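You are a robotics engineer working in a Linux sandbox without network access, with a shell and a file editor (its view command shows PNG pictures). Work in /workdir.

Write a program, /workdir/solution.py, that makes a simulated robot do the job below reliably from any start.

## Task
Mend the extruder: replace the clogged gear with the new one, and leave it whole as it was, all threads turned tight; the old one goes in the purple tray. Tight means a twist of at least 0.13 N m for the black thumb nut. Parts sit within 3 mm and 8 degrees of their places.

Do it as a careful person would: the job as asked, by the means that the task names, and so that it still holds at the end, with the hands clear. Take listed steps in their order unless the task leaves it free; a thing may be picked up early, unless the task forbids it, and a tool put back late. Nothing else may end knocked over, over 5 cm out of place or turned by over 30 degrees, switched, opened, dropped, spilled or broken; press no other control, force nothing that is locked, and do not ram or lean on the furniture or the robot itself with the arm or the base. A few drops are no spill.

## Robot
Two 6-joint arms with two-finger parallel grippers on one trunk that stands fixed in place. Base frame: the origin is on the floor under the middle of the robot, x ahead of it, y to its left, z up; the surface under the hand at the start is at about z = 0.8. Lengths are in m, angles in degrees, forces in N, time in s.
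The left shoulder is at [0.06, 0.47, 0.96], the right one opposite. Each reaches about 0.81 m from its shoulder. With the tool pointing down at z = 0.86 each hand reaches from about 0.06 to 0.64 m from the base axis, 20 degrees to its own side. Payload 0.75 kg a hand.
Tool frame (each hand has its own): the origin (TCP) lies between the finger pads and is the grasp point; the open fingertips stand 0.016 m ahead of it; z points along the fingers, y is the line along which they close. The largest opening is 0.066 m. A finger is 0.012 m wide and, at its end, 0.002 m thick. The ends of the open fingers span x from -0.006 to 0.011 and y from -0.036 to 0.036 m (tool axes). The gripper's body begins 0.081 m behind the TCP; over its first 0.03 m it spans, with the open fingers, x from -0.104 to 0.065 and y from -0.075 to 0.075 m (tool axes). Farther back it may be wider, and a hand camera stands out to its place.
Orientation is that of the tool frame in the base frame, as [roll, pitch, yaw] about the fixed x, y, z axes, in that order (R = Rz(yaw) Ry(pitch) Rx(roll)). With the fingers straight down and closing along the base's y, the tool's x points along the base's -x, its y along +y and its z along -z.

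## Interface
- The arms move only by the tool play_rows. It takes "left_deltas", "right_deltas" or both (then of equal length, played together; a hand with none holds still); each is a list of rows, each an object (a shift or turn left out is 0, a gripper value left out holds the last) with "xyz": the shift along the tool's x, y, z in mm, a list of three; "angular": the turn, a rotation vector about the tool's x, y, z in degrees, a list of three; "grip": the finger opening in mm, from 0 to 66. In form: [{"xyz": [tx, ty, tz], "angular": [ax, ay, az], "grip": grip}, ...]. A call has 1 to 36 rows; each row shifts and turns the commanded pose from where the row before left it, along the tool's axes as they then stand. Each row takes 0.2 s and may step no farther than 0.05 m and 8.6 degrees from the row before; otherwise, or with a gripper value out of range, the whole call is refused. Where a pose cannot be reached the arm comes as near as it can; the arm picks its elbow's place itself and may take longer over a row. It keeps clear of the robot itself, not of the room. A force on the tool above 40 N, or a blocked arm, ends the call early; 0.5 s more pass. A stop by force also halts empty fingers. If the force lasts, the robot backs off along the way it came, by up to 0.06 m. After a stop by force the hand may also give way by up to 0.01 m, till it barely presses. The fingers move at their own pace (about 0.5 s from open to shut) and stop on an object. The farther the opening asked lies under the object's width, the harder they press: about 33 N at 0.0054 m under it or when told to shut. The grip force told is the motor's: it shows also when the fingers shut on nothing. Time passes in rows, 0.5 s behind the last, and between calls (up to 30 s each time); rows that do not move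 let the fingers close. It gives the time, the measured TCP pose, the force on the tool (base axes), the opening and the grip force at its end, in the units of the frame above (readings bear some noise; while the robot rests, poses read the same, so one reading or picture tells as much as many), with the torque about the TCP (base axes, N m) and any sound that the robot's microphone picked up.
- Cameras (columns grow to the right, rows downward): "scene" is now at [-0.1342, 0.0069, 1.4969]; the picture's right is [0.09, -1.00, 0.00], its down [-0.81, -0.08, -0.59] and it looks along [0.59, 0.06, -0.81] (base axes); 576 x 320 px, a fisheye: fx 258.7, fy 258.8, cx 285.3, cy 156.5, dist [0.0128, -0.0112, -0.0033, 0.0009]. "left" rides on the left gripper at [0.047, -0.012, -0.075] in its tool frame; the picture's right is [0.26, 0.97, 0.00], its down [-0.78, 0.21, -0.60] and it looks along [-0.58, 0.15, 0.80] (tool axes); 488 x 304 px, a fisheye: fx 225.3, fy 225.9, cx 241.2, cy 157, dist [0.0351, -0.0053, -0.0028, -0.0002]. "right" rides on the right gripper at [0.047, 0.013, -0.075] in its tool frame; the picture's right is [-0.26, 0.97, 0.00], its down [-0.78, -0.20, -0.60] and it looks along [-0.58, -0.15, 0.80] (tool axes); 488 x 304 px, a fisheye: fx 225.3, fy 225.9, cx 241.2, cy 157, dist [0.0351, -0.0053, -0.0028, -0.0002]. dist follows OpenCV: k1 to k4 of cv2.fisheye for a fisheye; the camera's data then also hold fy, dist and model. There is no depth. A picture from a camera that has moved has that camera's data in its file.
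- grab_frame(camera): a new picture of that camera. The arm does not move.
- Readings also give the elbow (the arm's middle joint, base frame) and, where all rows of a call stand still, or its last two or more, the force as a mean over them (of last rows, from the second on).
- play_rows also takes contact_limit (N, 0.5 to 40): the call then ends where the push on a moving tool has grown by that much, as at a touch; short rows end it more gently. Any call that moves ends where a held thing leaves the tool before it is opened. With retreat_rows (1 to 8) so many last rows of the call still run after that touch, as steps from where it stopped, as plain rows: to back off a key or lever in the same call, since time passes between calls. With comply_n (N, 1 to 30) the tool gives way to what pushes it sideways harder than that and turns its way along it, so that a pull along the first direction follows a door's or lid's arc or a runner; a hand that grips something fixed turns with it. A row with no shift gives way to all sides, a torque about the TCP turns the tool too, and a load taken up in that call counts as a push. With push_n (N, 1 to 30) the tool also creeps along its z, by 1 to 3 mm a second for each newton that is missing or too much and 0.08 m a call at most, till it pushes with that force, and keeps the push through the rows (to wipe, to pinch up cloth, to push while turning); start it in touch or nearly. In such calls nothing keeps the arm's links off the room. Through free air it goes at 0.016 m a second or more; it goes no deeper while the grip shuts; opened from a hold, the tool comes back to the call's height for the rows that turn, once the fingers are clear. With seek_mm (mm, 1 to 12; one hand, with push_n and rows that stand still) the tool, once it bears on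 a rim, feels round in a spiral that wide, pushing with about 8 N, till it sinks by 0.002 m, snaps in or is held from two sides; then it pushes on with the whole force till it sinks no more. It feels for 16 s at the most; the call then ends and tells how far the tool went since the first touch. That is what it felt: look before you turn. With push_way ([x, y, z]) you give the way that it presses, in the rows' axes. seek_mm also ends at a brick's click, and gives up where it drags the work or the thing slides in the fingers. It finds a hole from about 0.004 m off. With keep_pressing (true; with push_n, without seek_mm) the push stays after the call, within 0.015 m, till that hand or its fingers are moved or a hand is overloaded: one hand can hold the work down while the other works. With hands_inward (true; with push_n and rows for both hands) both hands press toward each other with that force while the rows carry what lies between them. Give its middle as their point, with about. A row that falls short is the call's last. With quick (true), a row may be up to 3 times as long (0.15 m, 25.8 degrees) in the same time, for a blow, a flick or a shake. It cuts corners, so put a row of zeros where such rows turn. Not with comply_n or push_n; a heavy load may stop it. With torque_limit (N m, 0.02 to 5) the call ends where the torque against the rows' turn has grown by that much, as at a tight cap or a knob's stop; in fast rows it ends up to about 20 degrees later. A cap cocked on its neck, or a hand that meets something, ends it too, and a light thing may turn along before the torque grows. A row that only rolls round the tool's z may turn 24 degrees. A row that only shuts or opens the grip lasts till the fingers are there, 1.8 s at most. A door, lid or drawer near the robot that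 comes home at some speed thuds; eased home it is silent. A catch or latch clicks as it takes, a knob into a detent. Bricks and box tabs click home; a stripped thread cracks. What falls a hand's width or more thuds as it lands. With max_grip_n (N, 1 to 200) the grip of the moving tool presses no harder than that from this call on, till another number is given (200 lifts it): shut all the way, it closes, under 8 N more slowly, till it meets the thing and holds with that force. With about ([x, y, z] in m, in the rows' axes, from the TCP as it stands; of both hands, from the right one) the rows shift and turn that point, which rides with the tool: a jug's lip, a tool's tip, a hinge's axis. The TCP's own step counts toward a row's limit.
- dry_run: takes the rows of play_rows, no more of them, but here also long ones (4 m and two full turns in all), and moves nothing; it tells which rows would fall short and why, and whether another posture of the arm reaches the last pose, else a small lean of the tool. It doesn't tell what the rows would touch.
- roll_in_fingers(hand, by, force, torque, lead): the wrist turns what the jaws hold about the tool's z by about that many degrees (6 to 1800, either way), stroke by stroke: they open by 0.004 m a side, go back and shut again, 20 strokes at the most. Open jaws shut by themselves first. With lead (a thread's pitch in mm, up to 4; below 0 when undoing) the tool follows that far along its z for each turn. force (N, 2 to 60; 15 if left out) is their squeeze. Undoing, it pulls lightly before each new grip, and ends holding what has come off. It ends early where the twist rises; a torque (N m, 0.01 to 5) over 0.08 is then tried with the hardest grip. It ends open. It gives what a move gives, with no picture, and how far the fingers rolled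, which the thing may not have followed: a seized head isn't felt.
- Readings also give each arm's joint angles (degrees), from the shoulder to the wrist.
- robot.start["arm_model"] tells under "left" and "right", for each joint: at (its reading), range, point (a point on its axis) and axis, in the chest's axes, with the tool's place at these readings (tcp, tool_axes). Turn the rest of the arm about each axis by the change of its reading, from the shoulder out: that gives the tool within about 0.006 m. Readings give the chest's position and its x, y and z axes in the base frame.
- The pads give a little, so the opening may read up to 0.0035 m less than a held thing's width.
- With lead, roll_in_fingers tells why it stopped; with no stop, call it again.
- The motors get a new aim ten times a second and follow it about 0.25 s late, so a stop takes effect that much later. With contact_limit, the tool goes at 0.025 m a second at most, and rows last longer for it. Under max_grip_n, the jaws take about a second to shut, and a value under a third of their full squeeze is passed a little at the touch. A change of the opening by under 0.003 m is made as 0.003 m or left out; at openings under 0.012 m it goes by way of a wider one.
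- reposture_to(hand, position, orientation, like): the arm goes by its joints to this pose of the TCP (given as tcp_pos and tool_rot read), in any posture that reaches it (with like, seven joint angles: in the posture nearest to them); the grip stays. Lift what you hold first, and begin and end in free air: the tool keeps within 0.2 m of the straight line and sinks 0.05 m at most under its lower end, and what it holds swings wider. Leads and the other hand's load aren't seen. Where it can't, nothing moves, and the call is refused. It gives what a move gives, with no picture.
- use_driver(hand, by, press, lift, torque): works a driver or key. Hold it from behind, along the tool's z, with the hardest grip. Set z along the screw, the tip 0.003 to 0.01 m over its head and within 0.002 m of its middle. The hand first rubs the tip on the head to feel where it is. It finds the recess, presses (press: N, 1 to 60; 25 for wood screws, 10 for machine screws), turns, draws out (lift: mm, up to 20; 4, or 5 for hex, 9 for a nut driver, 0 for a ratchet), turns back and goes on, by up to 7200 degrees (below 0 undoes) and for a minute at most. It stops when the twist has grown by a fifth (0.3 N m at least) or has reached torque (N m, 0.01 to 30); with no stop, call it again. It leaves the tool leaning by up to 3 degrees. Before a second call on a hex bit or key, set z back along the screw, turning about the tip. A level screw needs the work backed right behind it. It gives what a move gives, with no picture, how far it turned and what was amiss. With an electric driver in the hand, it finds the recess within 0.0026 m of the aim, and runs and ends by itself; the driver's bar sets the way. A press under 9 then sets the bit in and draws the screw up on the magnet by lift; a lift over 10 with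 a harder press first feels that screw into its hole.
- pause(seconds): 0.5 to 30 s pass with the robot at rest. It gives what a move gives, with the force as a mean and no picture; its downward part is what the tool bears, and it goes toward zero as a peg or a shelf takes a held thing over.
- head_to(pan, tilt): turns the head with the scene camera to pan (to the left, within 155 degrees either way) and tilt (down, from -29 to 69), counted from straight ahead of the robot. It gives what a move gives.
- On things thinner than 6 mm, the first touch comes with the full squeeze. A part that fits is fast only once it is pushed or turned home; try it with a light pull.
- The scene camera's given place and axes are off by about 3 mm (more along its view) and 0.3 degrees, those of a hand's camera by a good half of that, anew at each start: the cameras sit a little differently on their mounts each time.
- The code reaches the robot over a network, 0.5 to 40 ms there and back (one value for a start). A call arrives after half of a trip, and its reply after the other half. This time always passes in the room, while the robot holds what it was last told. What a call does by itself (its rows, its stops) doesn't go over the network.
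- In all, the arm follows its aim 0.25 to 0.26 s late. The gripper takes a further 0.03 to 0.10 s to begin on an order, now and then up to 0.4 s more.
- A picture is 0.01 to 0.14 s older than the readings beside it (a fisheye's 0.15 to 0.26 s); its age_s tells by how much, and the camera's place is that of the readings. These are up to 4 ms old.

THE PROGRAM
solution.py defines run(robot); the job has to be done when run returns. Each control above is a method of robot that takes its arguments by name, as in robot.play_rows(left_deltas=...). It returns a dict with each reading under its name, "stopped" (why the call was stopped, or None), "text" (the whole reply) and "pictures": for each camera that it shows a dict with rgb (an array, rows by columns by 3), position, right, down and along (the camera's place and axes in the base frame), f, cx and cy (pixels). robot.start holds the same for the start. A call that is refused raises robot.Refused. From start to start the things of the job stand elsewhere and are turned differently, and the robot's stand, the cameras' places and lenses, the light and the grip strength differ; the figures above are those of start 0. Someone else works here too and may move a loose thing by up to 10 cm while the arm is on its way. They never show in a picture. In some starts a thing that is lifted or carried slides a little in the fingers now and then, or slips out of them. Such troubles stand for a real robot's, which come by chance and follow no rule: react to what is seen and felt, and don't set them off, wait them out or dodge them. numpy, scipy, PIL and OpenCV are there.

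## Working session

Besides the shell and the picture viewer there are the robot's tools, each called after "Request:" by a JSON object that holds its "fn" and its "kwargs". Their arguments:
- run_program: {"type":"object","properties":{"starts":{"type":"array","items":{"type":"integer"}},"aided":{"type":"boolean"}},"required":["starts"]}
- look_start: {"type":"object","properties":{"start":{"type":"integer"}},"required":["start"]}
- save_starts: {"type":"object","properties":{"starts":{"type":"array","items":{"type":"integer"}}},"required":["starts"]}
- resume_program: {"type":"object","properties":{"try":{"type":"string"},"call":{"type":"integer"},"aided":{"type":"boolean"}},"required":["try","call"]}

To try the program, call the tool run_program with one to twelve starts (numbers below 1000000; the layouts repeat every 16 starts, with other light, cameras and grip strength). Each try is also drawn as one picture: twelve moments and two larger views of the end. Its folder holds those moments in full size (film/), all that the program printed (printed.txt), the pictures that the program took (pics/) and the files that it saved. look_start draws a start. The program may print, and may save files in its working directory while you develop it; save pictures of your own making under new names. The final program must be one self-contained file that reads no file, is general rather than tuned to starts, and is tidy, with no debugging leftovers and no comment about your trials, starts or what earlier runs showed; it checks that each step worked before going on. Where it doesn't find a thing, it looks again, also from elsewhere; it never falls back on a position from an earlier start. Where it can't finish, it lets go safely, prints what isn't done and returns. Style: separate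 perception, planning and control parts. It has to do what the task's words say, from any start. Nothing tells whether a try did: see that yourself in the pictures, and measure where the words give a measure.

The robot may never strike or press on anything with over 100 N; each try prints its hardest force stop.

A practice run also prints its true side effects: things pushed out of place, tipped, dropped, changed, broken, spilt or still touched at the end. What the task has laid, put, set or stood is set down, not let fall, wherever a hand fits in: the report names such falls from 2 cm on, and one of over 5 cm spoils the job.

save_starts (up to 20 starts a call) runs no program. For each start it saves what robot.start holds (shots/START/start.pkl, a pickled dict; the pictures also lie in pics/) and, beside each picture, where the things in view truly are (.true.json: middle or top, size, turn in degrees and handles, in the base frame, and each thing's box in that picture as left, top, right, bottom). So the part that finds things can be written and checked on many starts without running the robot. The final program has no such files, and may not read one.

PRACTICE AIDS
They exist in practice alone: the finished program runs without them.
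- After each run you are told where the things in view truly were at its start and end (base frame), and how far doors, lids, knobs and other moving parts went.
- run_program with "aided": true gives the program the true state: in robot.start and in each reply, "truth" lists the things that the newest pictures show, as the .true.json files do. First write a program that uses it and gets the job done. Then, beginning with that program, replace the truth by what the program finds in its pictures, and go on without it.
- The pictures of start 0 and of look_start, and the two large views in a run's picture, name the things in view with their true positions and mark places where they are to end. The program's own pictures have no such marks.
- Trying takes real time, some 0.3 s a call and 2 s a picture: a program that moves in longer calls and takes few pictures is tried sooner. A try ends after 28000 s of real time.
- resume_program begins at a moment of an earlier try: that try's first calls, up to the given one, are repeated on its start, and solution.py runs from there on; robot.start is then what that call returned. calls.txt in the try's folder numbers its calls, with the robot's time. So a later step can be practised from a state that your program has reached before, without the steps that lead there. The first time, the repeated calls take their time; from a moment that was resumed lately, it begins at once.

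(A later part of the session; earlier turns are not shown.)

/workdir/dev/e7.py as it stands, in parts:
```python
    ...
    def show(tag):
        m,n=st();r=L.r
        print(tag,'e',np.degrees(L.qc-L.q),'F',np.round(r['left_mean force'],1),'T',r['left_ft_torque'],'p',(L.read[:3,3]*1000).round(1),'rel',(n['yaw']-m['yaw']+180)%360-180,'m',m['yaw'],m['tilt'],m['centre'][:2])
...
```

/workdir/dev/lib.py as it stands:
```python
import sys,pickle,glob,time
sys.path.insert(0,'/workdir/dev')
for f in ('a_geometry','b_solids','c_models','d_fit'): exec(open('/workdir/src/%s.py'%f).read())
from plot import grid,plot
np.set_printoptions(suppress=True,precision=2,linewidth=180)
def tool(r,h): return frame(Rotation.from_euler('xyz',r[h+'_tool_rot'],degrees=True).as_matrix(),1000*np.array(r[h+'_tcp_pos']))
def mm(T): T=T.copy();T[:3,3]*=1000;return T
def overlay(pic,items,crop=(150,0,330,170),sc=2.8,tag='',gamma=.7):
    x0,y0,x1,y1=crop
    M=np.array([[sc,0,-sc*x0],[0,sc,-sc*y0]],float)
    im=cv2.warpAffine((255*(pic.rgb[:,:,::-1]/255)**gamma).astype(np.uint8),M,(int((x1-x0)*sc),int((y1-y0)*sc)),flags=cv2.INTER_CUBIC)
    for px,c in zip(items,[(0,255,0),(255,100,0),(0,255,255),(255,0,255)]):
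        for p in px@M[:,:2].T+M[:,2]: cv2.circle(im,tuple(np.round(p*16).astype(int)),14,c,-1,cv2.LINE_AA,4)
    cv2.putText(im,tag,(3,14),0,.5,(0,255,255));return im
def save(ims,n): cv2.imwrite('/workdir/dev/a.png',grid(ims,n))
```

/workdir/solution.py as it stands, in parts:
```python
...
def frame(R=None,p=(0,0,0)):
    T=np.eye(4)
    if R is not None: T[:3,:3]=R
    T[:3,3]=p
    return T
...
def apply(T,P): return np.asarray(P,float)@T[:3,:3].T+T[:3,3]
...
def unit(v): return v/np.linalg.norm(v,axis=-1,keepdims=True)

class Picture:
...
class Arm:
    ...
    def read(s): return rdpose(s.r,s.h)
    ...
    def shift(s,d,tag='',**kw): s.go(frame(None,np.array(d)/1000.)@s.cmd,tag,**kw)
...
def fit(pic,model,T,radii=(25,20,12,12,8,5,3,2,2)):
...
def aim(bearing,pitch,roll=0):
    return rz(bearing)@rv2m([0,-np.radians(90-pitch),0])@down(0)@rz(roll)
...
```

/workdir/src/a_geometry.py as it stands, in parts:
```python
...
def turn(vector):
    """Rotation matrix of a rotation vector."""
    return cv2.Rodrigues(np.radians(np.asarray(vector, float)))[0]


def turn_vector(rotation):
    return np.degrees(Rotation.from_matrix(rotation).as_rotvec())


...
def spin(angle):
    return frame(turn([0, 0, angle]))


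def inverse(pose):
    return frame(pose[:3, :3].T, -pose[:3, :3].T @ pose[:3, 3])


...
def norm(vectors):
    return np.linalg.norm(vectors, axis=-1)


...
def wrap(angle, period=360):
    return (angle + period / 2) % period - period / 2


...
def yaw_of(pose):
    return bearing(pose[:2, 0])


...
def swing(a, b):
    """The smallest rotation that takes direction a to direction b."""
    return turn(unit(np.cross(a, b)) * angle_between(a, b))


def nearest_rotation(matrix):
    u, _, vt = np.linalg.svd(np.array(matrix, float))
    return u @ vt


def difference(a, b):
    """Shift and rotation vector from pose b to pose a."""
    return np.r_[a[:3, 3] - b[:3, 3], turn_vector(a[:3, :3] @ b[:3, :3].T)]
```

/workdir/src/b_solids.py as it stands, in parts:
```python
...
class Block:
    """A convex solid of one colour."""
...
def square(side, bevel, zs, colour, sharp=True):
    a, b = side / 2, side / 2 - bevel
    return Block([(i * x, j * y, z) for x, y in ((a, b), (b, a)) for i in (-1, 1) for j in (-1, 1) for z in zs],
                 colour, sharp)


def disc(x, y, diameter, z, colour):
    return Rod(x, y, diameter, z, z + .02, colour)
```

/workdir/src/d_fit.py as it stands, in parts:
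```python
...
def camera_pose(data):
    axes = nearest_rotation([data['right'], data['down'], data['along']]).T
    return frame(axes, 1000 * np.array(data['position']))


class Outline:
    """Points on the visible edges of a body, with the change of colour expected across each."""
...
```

```bash
cd /workdir
cat > src/c_models.py <<'EOF'
# ---------------------------------------------------------------- perception: the things of the job

WOOD, RED, WHITE, BLACK = (140, 100, 76), (140, 27, 22), (205, 188, 175), (45, 40, 39)
STEEL, BRASS, SOOT, VOID, SHADE = (170, 155, 150), (190, 140, 45), (65, 55, 45), (14, 12, 11), (100, 90, 85)

TABLE = 800.                                  # height of the table top
STUDS = ((15.5, 15.5), (-15.5, -15.5))        # the extruder's frame: on the table, under its shaft
GEAR_SEAT, COVER_SEAT, NUT_SEAT, STUD_TOP = 44., 65., 73., 78.
LEVER = np.array([17., -45., 48.])            # middle of the lever's end; the lever points along -y


def motor_solids():
    solids = [square(42, 5, (0, 40), WOOD, False), square(42.2, 2.2, (42, 43), RED),
              box((13, 20.8), (-19, 8), (43, 46), RED), box((13.8, 20.3), (-45.3, -18.5), (45, 51.4), RED),
              box((-1.5, 9), (12.5, 21), (43, 53), RED, False), box((1, 7), (21, 29), (45.5, 51.5), WOOD, False),
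              Rod(13.8, 0, 10.8, 48, 52.4, STEEL)]
    for x, y in STUDS:
        solids += [Rod(x, y, 8.6, 43, COVER_SEAT, RED), Rod(x, y, 4.5, COVER_SEAT, STUD_TOP, STEEL)]
    return solids


def shaft_solids():
    return [Rod(0, 0, 5, 43, 62, STEEL)]


def gear_solids(colour, x=0, y=0, z=0):
    return [Rod(x, y, 14.9, z, z + 20, colour)]


def cover_solids(z=0, holes=True):
    return [square(42, .3, (z, z + 8), WHITE)] + [disc(x, y, 5.5, z + 8, SHADE) for x, y in STUDS if holes]


def nut_solids(x=0, y=0, z=0):
    return [Rod(x, y, 19.8, z + 3.3, z + 13, BLACK), Rod(x, y, 9, z, z + 3.3, BLACK, False),
            disc(x, y, 5.2, z + 13, VOID)]


def finger_solids(opening, back=-50):
    """The two wedges of the gripper in the tool's frame, as far back as asked."""
    share = (17 - back) / 47
    tip = [(x, y, 17) for x in (-1.8, 8.4) for y in (.4, 1.7)]
    root = [(x, y, back) for x in (-1.8 - 15.2 * share, 8.4 + 9.2 * share) for y in (.4 + 3.9 * share, 1.7 + 22 * share)]
    return [Block([(x, side * (y + opening / 2), z) for x, y, z in tip + root], BLACK) for side in (-1, 1)]


EOF
cat > src/g_arm.py <<'EOF'
# ---------------------------------------------------------------- control: the arms

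class Trouble(Exception):
    """A step did not work out."""


class Chain:
    """The kinematics of one arm."""

    def __init__(self, start, side):
        model = start['arm_model'][side]
        self.joints = [i for i, axis in enumerate(model['axis']) if np.any(axis)]
        chest = frame(nearest_rotation(start['chest axes']).T, 1000 * np.array(start['chest position']))
        self.home = np.array(model['at'], float)[self.joints]
        self.limits = np.array(model['range'], float)[self.joints].T
        self.axes = unit(np.array(model['axis'], float)[self.joints]) @ chest[:3, :3].T
        self.points = apply(chest, 1000 * np.array(model['point'])[self.joints])
        self.tool = chest @ frame(nearest_rotation(model['tool_axes']).T, 1000 * np.array(model['tcp']))
        self.shoulder = self.points[1]

    def forward(self, angles):
        """The tool's pose and how it changes with each joint."""
        pose, axes, points = np.eye(4), [], []
        for axis, point, angle in zip(self.axes, self.points, angles - self.home):
            axes.append(pose[:3, :3] @ axis)
            points.append(apply(pose, point))
            rotation = turn(axis * angle)
            pose = pose @ frame(rotation, point - rotation @ point)
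        pose = pose @ self.tool
        return pose, np.hstack([np.radians(np.cross(axes, pose[:3, 3] - points)), axes]).T

    def solve(self, pose, angles):
        """The joint angles for a pose, next to the given ones; None where there are none."""
        for _ in range(60):
            now, slopes = self.forward(angles)
            miss = difference(pose, now)
            if abs(miss).max() < 1e-3:
                return angles
            step = np.linalg.solve(slopes.T @ slopes + 1e-4 * np.eye(6), slopes.T @ miss)
            angles = angles + step / max(1, abs(step).max() / 20)
        return None

    def solve_rolled(self, pose, angles, roll):
        """The same for the pose's place and z axis, with the last joint at the given angle."""
        now = self.forward(angles)[0]
        found = self.solve(frame(swing(now[:3, 2], pose[:3, 2]) @ now[:3, :3], pose[:3, 3]), angles)
        return None if found is None else np.r_[found[:5], roll]

    def allows(self, angles):
        return angles is not None and angles[2] > LEAST_ELBOW and \
            bool(((angles > self.limits[0] + 3) & (angles < self.limits[1] - 3)).all())


LEAST_ELBOW = 20.
GAINS = np.array([55, 265, 227, 15, 37, 10.4])                           # N m for each radian of lag
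LAG = np.array([[-.28, -1.1, -.35, -.2, -.4, -.35], [.28, .4, .6, .2, 0, .35]])   # going down, going up


class Arm:
    """One arm, steered by its joints so that the lag which friction leaves in each can be made up for."""

    def __init__(self, robot, side):
        self.robot, self.side = robot, side
        self.chain = Chain(robot.start, side)
        self.lag = LAG.copy()
        self.take(robot.start)
        self.aim, self.aim_angles = self.pose, self.angles
        self.mount = inverse(self.pose) @ camera_pose(robot.start['pictures'][side])
        self.mount_error = np.zeros(3)

    def take(self, reading):
        """Keeps a reading, with the joint angles made finer by the tool's pose."""
        side = self.side
        self.pose = frame(Rotation.from_euler('xyz', reading[side + '_tool_rot'], degrees=True).as_matrix(),
                          1000 * np.array(reading[side + '_tcp_pos']))
        angles = np.array(reading[side + '_joint angles'], float)[self.chain.joints]
        pose, slopes = self.chain.forward(angles)
        weight = np.array([.6, .6, .6, 1, 1, 1])
        self.angles = angles + np.linalg.lstsq(np.vstack([weight[:, None] * slopes, np.eye(6)]),
                                               np.r_[weight * difference(self.pose, pose), np.zeros(6)], rcond=None)[0]
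        self.opening = 1000 * reading[side + '_width']
        self.force = np.array(reading[side + '_contact_force'])
        self.torque = np.array(reading[side + '_ft_torque'])
        self.stopped = reading.get('stopped')

    def play(self, rows, **options):
        """Plays rows and keeps track of the aim; says whether they all ran."""
        for first in range(0, len(rows), 36):
            reply = self.robot.play_rows(**{self.side + '_deltas': rows[first:first + 36]}, **options)
            self.take(reply)
            if self.stopped or 'commanded pose is now the measured' in reply['text']:
                self.aim, self.aim_angles = self.pose, self.angles
                return False
        return True

    def steer(self, path, still=2, **options):
        """Aims the joints at one set of angles after the other."""
        rows = []
        for angles in path:
            goal = self.chain.forward(angles)[0]
            step = difference(inverse(self.aim) @ goal, np.eye(4))
            count = int(max(norm(step[:3]) / 48, norm(step[3:]) / 8.4)) + 1
            for i in range(count):
                rows.append({'xyz': (turn(-step[3:] * i / count) @ step[:3] / count).tolist(),
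                             'angular': (step[3:] / count).tolist()})
            self.aim, self.aim_angles = goal, angles
        return self.play(rows + [{}] * still, **options)

    def follow(self, path, free=True, still=2, **options):
        """Takes the joints along a path, each led by its lag; in free air the lags are learned anew."""
        begin = last = self.angles
        ways, led = np.zeros(6), []
        for angles in path:
            moves = abs(angles - last) > .03
            ways, last = np.where(moves, np.sign(angles - last), ways), np.where(moves, angles, last)
            led.append(angles + np.where(ways > 0, self.lag[1], np.where(ways < 0, self.lag[0], self.lag.mean(0))))
        done = self.steer(led, still, **options)
        if done and free and still >= 2:
            for joint in np.flatnonzero(ways):
                way, row = ways[joint], int(ways[joint] > 0)
                change = (self.aim_angles - self.angles)[joint] - self.lag[row, joint]
                if (self.angles - begin)[joint] * way > .1 or change * way > 0:
                    self.lag[row, joint] += .6 * change
            self.lag = np.clip(self.lag, LAG - 1, LAG + 1)
        return done

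    def angles_for(self, pose, roll=None):
        """Joint angles for a pose, or for its place and z axis at the given roll; None out of reach."""
        angles = self.chain.solve_rolled(pose, self.angles, roll or 0.)
        if angles is not None and roll is None:
            angles[5] = wrap(-yaw_of(inverse(self.chain.forward(angles)[0]) @ pose))
        return angles if self.chain.allows(angles) else None

    def move(self, pose, roll=None, step=25., free=True, still=2, **options):
        """Takes the TCP straight to a pose; a long roll is made first, on the spot."""
        goal = self.angles_for(pose, roll)
        if goal is None:
            raise Trouble('a place is out of the %s arm\'s reach' % self.side)
        if abs(goal[5] - self.angles[5]) > 40:
            self.roll(goal[5] - self.angles[5], still=0)
        begin, angles = self.pose, self.angles
        way, lean = pose[:3, 3] - begin[:3, 3], turn_vector(swing(begin[:3, 2], pose[:3, 2]))
        count = int(max(norm(way) / step, norm(lean) / 6, abs(goal[5] - angles[5]) / 6)) + 1
        path = []
        for share, last in zip(np.arange(1, count + 1) / count, np.linspace(angles[5], goal[5], count + 1)[1:]):
            angles = self.chain.solve_rolled(frame(turn(lean * share) @ begin[:3, :3], begin[:3, 3] + way * share),
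                                             angles, last)
            if angles is None:
                raise Trouble('a way is out of the %s arm\'s reach' % self.side)
            path.append(angles)
        return self.follow(path, free, still, **options)

    def settle(self, pose, roll=None, within=.6, tries=4, **options):
        """Moves until the readings agree with the pose."""
        for _ in range(tries):
            done = self.move(pose, roll, **options)
            miss = self.pose[:3, 3] - pose[:3, 3]
            if not done or norm(miss[:2]) < within and abs(miss[2]) < 2 * within:
                break
        return done

    def roll(self, angle, pace=23.9, still=2, **options):
        """Turns the last joint alone; with the tool down, positive is anticlockwise from above."""
        count = int(abs(angle) / pace) + 1
        self.aim, self.aim_angles = self.aim @ spin(-angle), self.aim_angles + np.eye(6)[5] * angle
        return self.play([{'angular': [0, 0, -angle / count]}] * count + [{}] * still, **options)

    def press(self, force, still=1):
        """Bears down with about this force from where the arm stands, and with none sideways."""
        load = self.chain.forward(self.angles)[1][2] * -force * 180 / np.pi / 1000
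        return self.steer([self.angles + self.lag.mean(0) + np.degrees(load / GAINS)], still)

    def grip(self, opening, **options):
        return self.play([{'grip': opening}], **options)

    def picture(self):
        """A new picture, placed in the frame of this arm's readings, and the tool's pose with it."""
        data = self.robot.grab_frame(camera=self.side)['pictures'][self.side]
        tool = camera_pose(data) @ inverse(self.mount)
        picture = Picture(data, tool @ shift(*-self.mount_error) @ self.mount, [(finger_solids(self.opening), tool)])
        picture.tool = tool
        return picture

    def calibrate(self):
        """Finds how the camera sits on its mount, from where the fingers show."""
        picture = self.picture()
        picture.riders = []
        pose, share = fit(picture, finger_solids(self.opening, -30), picture.tool, (2.5, 2.5, 2.5, .01, .01, .01),
                          (10, 6, 4, 2, 2))
        if share > .4:
            self.mount_error = self.mount_error + (inverse(picture.tool) @ pose)[:3, 3]


EOF
cat > dev/h.py <<'EOF'
# ---- dev harness
import pickle,os,time
np.set_printoptions(suppress=True,linewidth=200,precision=1)
LOG=[];DEV=dict(calls=0,truth={},last=None)
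class Spy:
    def __init__(s,r): s._r=r;s.start=r.start;s.Refused=r.Refused;s._see(r.start)
    def _see(s,a):
        k={}
        for t in a.get('truth') or []:
            if 'centre' in t: k.setdefault(t['name'],[]).append(t)
        DEV['truth'].update(k);DEV['now']=k
        if 'clock' in a: DEV['last']=a
    def __getattr__(s,n):
        f=getattr(s._r,n)
        def g(**kw):
            a=f(**kw);DEV['calls']+=1;s._see(a)
            ex=[l for l in a.get('text','').split('\n') if 'sound' in l.lower() or 'heard' in l.lower()]
            if a.get('stopped') or ex: print('   !!',DEV['calls'],a.get('stopped'),ex)
            return a
        return g
def brief(*names):
    out=[]
    for n,ts in DEV['now'].items():
        if any(k in n for k in names or ('gear','nut','extruder')):
            for t in ts: out.append('%s%s y%d t%d'%(n.split()[0][:3]+n.split()[-1][:3],tuple(int(round(v*1000)) for v in np.array(t['centre'])-[0,0,.8]),t['yaw'],t['tilt']))
    return ' '.join(out).replace(', ',',')
def say(*a): print('[%d %.0f]'%(DEV['calls'],DEV['last']['clock']),*a)
_picture=Arm.picture
def _pic(s,tag=''):
    p=_picture(s);p.n=len(LOG)
    LOG.append(dict(tag=tag,side=s.side,rgb=p.rgb.astype(np.uint8),f=p.focus,c=p.centre,lens=p.lens,pose=p.pose,tool=p.tool,opening=s.opening,truth=DEV['now'],call=DEV['calls'],fits=[]));return p
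Arm.picture=_pic
def dump(): pickle.dump(LOG,open('log.pkl','wb'))
def arm_state(a): return {k:getattr(a,k) for k in ('aim','aim_angles','lag','mount','mount_error')}
def keep(name,**state): pickle.dump(dict(call=DEV['calls'],**state),open('ck_%s.pkl'%name,'wb'));print('CHECKPOINT',name,DEV['calls'])
def restore(path): d=pickle.load(open('/workdir/runs/'+path,'rb'));DEV['calls']=d['call'];return d
def guarded(f):
    def run(robot):
        try: f(Spy(robot))
        finally: dump()
    return run
EOF
cat >> dev/lib.py <<'EOF'
def logged(l):
    p=Picture(dict(rgb=l['rgb'],f=l['f'][0],fy=l['f'][1],cx=l['c'][0],cy=l['c'][1],dist=l['lens']),l['pose'],[(finger_solids(l['opening']),l['tool'])]);p.tool=l['tool'];return p
def load(run): return pickle.load(open(glob.glob('/workdir/runs/%s*/log.pkl'%run)[0],'rb'))
EOF
cat > dev/show.py <<'EOF'
import sys
exec(open('/workdir/dev/lib.py').read())
L=load(sys.argv[1]);idx=eval('np.arange(len(L))[%s]'%sys.argv[2])
x0,y0,x1,y1,sc,n=eval(sys.argv[3]) if len(sys.argv)>3 else (140,10,340,190,1.9,4)
save([overlay(logged(L[i]),L[i]['fits'][-3:] if len(sys.argv)<5 else [],(x0,y0,x1,y1),sc,'%d %s'%(i,L[i]['tag'])) for i in idx],n)
EOF
cat > dev/e11.py <<'EOF'
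DOWN=frame(np.diag([-1.,1,-1]))
def seen(p,solids,T,doubt,others=(),radii=(5,3,2,1.5)):
    T,sh=fit(p,solids,T,doubt,radii,others);LOG[p.n]['fits'].append(Outline(p,solids,T,others).pixels);return T,sh
@guarded
def run(robot):
    old=pickle.load(open('/workdir/runs/016_start7/log.pkl','rb'))[-1];DEV['calls']=284
    L=Arm(robot,'left');L.aim=old['cmd'].copy();L.aim[:3,3]*=1000;L.aim_angles=L.chain.solve(L.aim,L.angles)
    L.mount=inverse(L.pose)@camera_pose(old['pic'])
    M=old['M'].copy();M[:3,3]*=1000
    L.move(M@shift(0,0,125)@spin(45)@DOWN);L.calibrate();say('mount',L.mount_error,L.angles)
    inside=motor_solids()+gear_solids(SOOT,z=44);D=(5,5,5,2,2,4)
    M,sh=seen(L.picture('m'),inside,M,D,radii=(8,5,3,2,1.5));L.grip(26)
    L.settle(M@shift(0,0,88)@spin(45)@DOWN);M,sh=seen(L.picture('m2'),inside,M,D)
    L.settle(M@shift(0,0,73)@spin(45)@DOWN);M,sh=seen(L.picture('m3'),inside,M,D);say(sh,(inverse(M)@L.pose)[:3,3])
    L.grip(0);p=L.picture('gripped');M,sh=seen(p,inside,M,D);G=inverse(p.tool)@M@shift(z=44);say(sh,L.opening,G[:3,3],brief())
    gear=gear_solids(SOOT);bare=motor_solids()+shaft_solids()
    def look(tag):
        nonlocal M,G
        p=L.picture(tag)
        M,s1=seen(p,bare,M,D,[(gear,p.tool@G)]);g,s2=seen(p,gear,p.tool@G,(1,1,1,.5,.5,.01),[(bare,M)]);G=inverse(p.tool)@g
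        rel=inverse(M)@g;say(tag,'%.2f %.2f'%(s1,s2),'G',G[:3,3],'rel',rel[:3,3],rel[:2,2]*57.3,'F',L.force,brief('clog','motor'));return rel
    def at(x,y,z): return M@shift(x,y,z)@inverse(G)
    for z in (50,58,66,85): L.move(at(0,0,z),free=z>62);look('up%d'%z)
    keep('gear',L=arm_state(L),M=M,G=G)
    for dx,dy in ((0,0),(1,0),(0,1),(-1,0),(0,-1),(2,0),(0,-2)):
        for k in range(3):
            L.settle(at(dx,dy,65),within=.3,still=3);rel=look('hover')
            if norm(rel[:2,3]-[dx,dy])<.35: break
        for z in (62,59,56): L.move(at(dx,dy,z),free=False)
        look('down %g %g'%(dx,dy))
        L.move(shift(z=6)@L.pose,free=False);L.move(at(0,0,72),free=False);look('out')
EOF
cat > dev/mk.sh <<'EOF'
#!/bin/sh
# mk.sh [experiment]: library + harness + experiment
cd /workdir; cat src/[a-g]_*.py dev/h.py dev/$1.py > solution.py; python3 -m py_compile solution.py
EOF
chmod +x dev/mk.sh; dev/mk.sh e11; tail -3 runs/016_start7/calls.txt
```

```text
283 348.9 s play_rows
284 350.0 s play_rows
285 350.1 s grab_frame
```

```bash
cd /workdir && ls && wc -l src/* dev/* && cat src/a_geometry.py src/b_solids.py src/c_models.py
```

```text
__pycache__
dev
pics
runs
shots
solution.py
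src
start0
      86 src/a_geometry.py
      82 src/b_solids.py
      46 src/c_models.py
     171 src/d_fit.py
     193 src/g_arm.py
   10192 dev/a.png
       1 dev/am.py
      64 dev/arm.py
      72 dev/ctl.py
      40 dev/e10.py
      31 dev/e11.py
      33 dev/e2.py
      24 dev/e3.py
      24 dev/e4.py
      21 dev/e5.py
      30 dev/e6.py
      24 dev/e7.py
      20 dev/e8.py
      22 dev/e9.py
      41 dev/h.py
      20 dev/kin.py
      18 dev/lib.py
    8583 dev/m_left.png
    7594 dev/m_right.png
   10545 dev/m_scene.png
       3 dev/mk.sh
      20 dev/plot.py
       1 dev/res.py
       5 dev/show.py
      47 dev/t1.py
      18 dev/t2.py
      12 dev/t3.py
      28 dev/t4.py
      22 dev/t5.py
      26 dev/t6.py
      12 dev/t7.py
      42 dev/t8.py
      13 dev/tab.py
     111 dev/vis.py
      33 dev/x.py
   38370 total
"""Replaces the clogged gear of the extruder and screws it together again.

Lengths are in mm and angles in degrees. A pose is a 4 x 4 matrix.
"""
import cv2
import numpy as np
from scipy.spatial import ConvexHull
from scipy.spatial.transform import Rotation


# ---------------------------------------------------------------- geometry

def turn(vector):
    """Rotation matrix of a rotation vector."""
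    return cv2.Rodrigues(np.radians(np.asarray(vector, float)))[0]


def turn_vector(rotation):
    return np.degrees(Rotation.from_matrix(rotation).as_rotvec())


def frame(rotation=np.eye(3), position=(0, 0, 0)):
    pose = np.eye(4)
    pose[:3, :3], pose[:3, 3] = rotation, position
    return pose


def shift(x=0., y=0., z=0.):
    return frame(position=(x, y, z))


def spin(angle):
    return frame(turn([0, 0, angle]))


def inverse(pose):
    return frame(pose[:3, :3].T, -pose[:3, :3].T @ pose[:3, 3])


def apply(pose, points):
    return np.asarray(points, float) @ pose[:3, :3].T + pose[:3, 3]


def norm(vectors):
    return np.linalg.norm(vectors, axis=-1)


def unit(vectors):
    return vectors / np.maximum(norm(vectors), 1e-12)[..., None]


def wrap(angle, period=360):
    return (angle + period / 2) % period - period / 2


def bearing(vector):
    return np.degrees(np.arctan2(vector[1], vector[0]))


def heading(angle):
    return np.array([np.cos(np.radians(angle)), np.sin(np.radians(angle))])


def yaw_of(pose):
    return bearing(pose[:2, 0])


def angle_between(a, b):
    return np.degrees(np.arctan2(norm(np.cross(a, b)), np.dot(a, b)))


def swing(a, b):
    """The smallest rotation that takes direction a to direction b."""
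    return turn(unit(np.cross(a, b)) * angle_between(a, b))


def nearest_rotation(matrix):
    u, _, vt = np.linalg.svd(np.array(matrix, float))
    return u @ vt


def difference(a, b):
    """Shift and rotation vector from pose b to pose a."""
    return np.r_[a[:3, 3] - b[:3, 3], turn_vector(a[:3, :3] @ b[:3, :3].T)]


# ---------------------------------------------------------------- perception: shapes

class Block:
    """A convex solid of one colour."""

    def __init__(self, corners, colour, sharp=True):
        corners = np.array(corners, float)
        self.colour, self.sharp = colour, sharp
        self.middle = corners.mean(0)
        self.planes = np.unique(ConvexHull(corners).equations.round(6) + 0., axis=0)
        on = abs(corners @ self.planes[:, :3].T + self.planes[:, 3]) < 1e-3
        self.lines = [(corners[i], corners[j]) for i in range(len(corners)) for j in range(i)
                      if (on[i] & on[j]).sum() >= 2]

    def hit(self, eye, rays):
        slope = rays @ self.planes[:, :3].T
        slope[abs(slope) < 1e-9] = 1e-9
        reach = -(self.planes[:, :3] @ eye + self.planes[:, 3]) / slope
        enter = np.where(slope < 0, reach, -np.inf).max(1)
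        leave = np.where(slope > 0, reach, np.inf).min(1)
        return np.where((enter < leave) & (enter > 0), enter, np.inf)

    def edges(self, eye, step):
        points, ways = [], []
        for a, b in self.lines:
            count = int(norm(b - a) / step)
            points.append(np.linspace(a, b, count + 2)[1:-1])
            ways.append(np.tile(unit(b - a), (count, 1)))
        return np.vstack(points), np.vstack(ways)


class Rod:
    """An upright cylinder of one colour."""

    def __init__(self, x, y, diameter, low, high, colour, sharp=True):
        self.colour, self.sharp = colour, sharp
        self.middle = np.array([x, y, (low + high) / 2])
        self.radius, self.ends = diameter / 2, (low, high)

    def hit(self, eye, rays):
        off = eye[:2] - self.middle[:2]
        a, b = np.maximum((rays[:, :2] ** 2).sum(1), 1e-12), rays[:, :2] @ off
        square = b * b - a * (off @ off - self.radius ** 2)
        root = np.sqrt(np.maximum(square, 0))
        climb = np.where(abs(rays[:, 2]) < 1e-9, 1e-9, rays[:, 2])
        caps = [(z - eye[2]) / climb for z in self.ends]
        enter = np.maximum((-b - root) / a, np.minimum(*caps))
        leave = np.minimum((-b + root) / a, np.maximum(*caps))
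        return np.where((square > 0) & (enter < leave) & (enter > 0), enter, np.inf)

    def edges(self, eye, step):
        angles = np.linspace(0, 360, max(10, int(2 * np.pi * self.radius / step)), endpoint=False)
        rim, along = self.middle[:2] + self.radius * heading(angles).T, heading(angles + 90).T
        near = self.ends[int(eye[2] > self.middle[2])]
        ends = self.ends if self.ends[1] - self.ends[0] > .1 else [near]
        points = [np.c_[rim, 0 * angles + z] for z in ends]
        ways = [np.c_[along, 0 * angles] for _ in ends]
        off = eye[:2] - self.middle[:2]
        if norm(off) > 1.1 * self.radius:
            heights = np.linspace(*self.ends, int((self.ends[1] - self.ends[0]) / step) + 2)[1:-1]
            for side in (-1, 1):
                angle = bearing(off) + side * np.degrees(np.arccos(self.radius / norm(off)))
                foot = self.middle[:2] + self.radius * heading(angle)
                points.append(np.c_[np.tile(foot, (len(heights), 1)), heights])
                ways.append(np.tile([0., 0, 1], (len(heights), 1)))
        return np.vstack(points), np.vstack(ways)


def box(xs, ys, zs, colour, sharp=True):
    return Block([(x, y, z) for x in xs for y in ys for z in zs], colour, sharp)


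def square(side, bevel, zs, colour, sharp=True):
    a, b = side / 2, side / 2 - bevel
    return Block([(i * x, j * y, z) for x, y in ((a, b), (b, a)) for i in (-1, 1) for j in (-1, 1) for z in zs],
                 colour, sharp)


def disc(x, y, diameter, z, colour):
    return Rod(x, y, diameter, z, z + .02, colour)


# ---------------------------------------------------------------- perception: the things of the job

WOOD, RED, WHITE, BLACK = (140, 100, 76), (140, 27, 22), (205, 188, 175), (45, 40, 39)
STEEL, BRASS, SOOT, VOID, SHADE = (170, 155, 150), (190, 140, 45), (65, 55, 45), (14, 12, 11), (100, 90, 85)

TABLE = 800.                                  # height of the table top
STUDS = ((15.5, 15.5), (-15.5, -15.5))        # the extruder's frame: on the table, under its shaft
GEAR_SEAT, COVER_SEAT, NUT_SEAT, STUD_TOP = 44., 65., 73., 78.
LEVER = np.array([17., -45., 48.])            # middle of the lever's end; the lever points along -y


def motor_solids():
    solids = [square(42, 5, (0, 40), WOOD, False), square(42.2, 2.2, (42, 43), RED),
              box((13, 20.8), (-19, 8), (43, 46), RED), box((13.8, 20.3), (-45.3, -18.5), (45, 51.4), RED),
              box((-1.5, 9), (12.5, 21), (43, 53), RED, False), box((1, 7), (21, 29), (45.5, 51.5), WOOD, False),
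              Rod(13.8, 0, 10.8, 48, 52.4, STEEL)]
    for x, y in STUDS:
        solids += [Rod(x, y, 8.6, 43, COVER_SEAT, RED), Rod(x, y, 4.5, COVER_SEAT, STUD_TOP, STEEL)]
    return solids


def shaft_solids():
    return [Rod(0, 0, 5, 43, 62, STEEL)]


def gear_solids(colour, x=0, y=0, z=0):
    return [Rod(x, y, 14.9, z, z + 20, colour)]


def cover_solids(z=0, holes=True):
    return [square(42, .3, (z, z + 8), WHITE)] + [disc(x, y, 5.5, z + 8, SHADE) for x, y in STUDS if holes]


def nut_solids(x=0, y=0, z=0):
    return [Rod(x, y, 19.8, z + 3.3, z + 13, BLACK), Rod(x, y, 9, z, z + 3.3, BLACK, False),
            disc(x, y, 5.2, z + 13, VOID)]


def finger_solids(opening, back=-50):
    """The two wedges of the gripper in the tool's frame, as far back as asked."""
    share = (17 - back) / 47
    tip = [(x, y, 17) for x in (-1.8, 8.4) for y in (.4, 1.7)]
    root = [(x, y, back) for x in (-1.8 - 15.2 * share, 8.4 + 9.2 * share) for y in (.4 + 3.9 * share, 1.7 + 22 * share)]
    return [Block([(x, side * (y + opening / 2), z) for x, y, z in tip + root], BLACK) for side in (-1, 1)]
```

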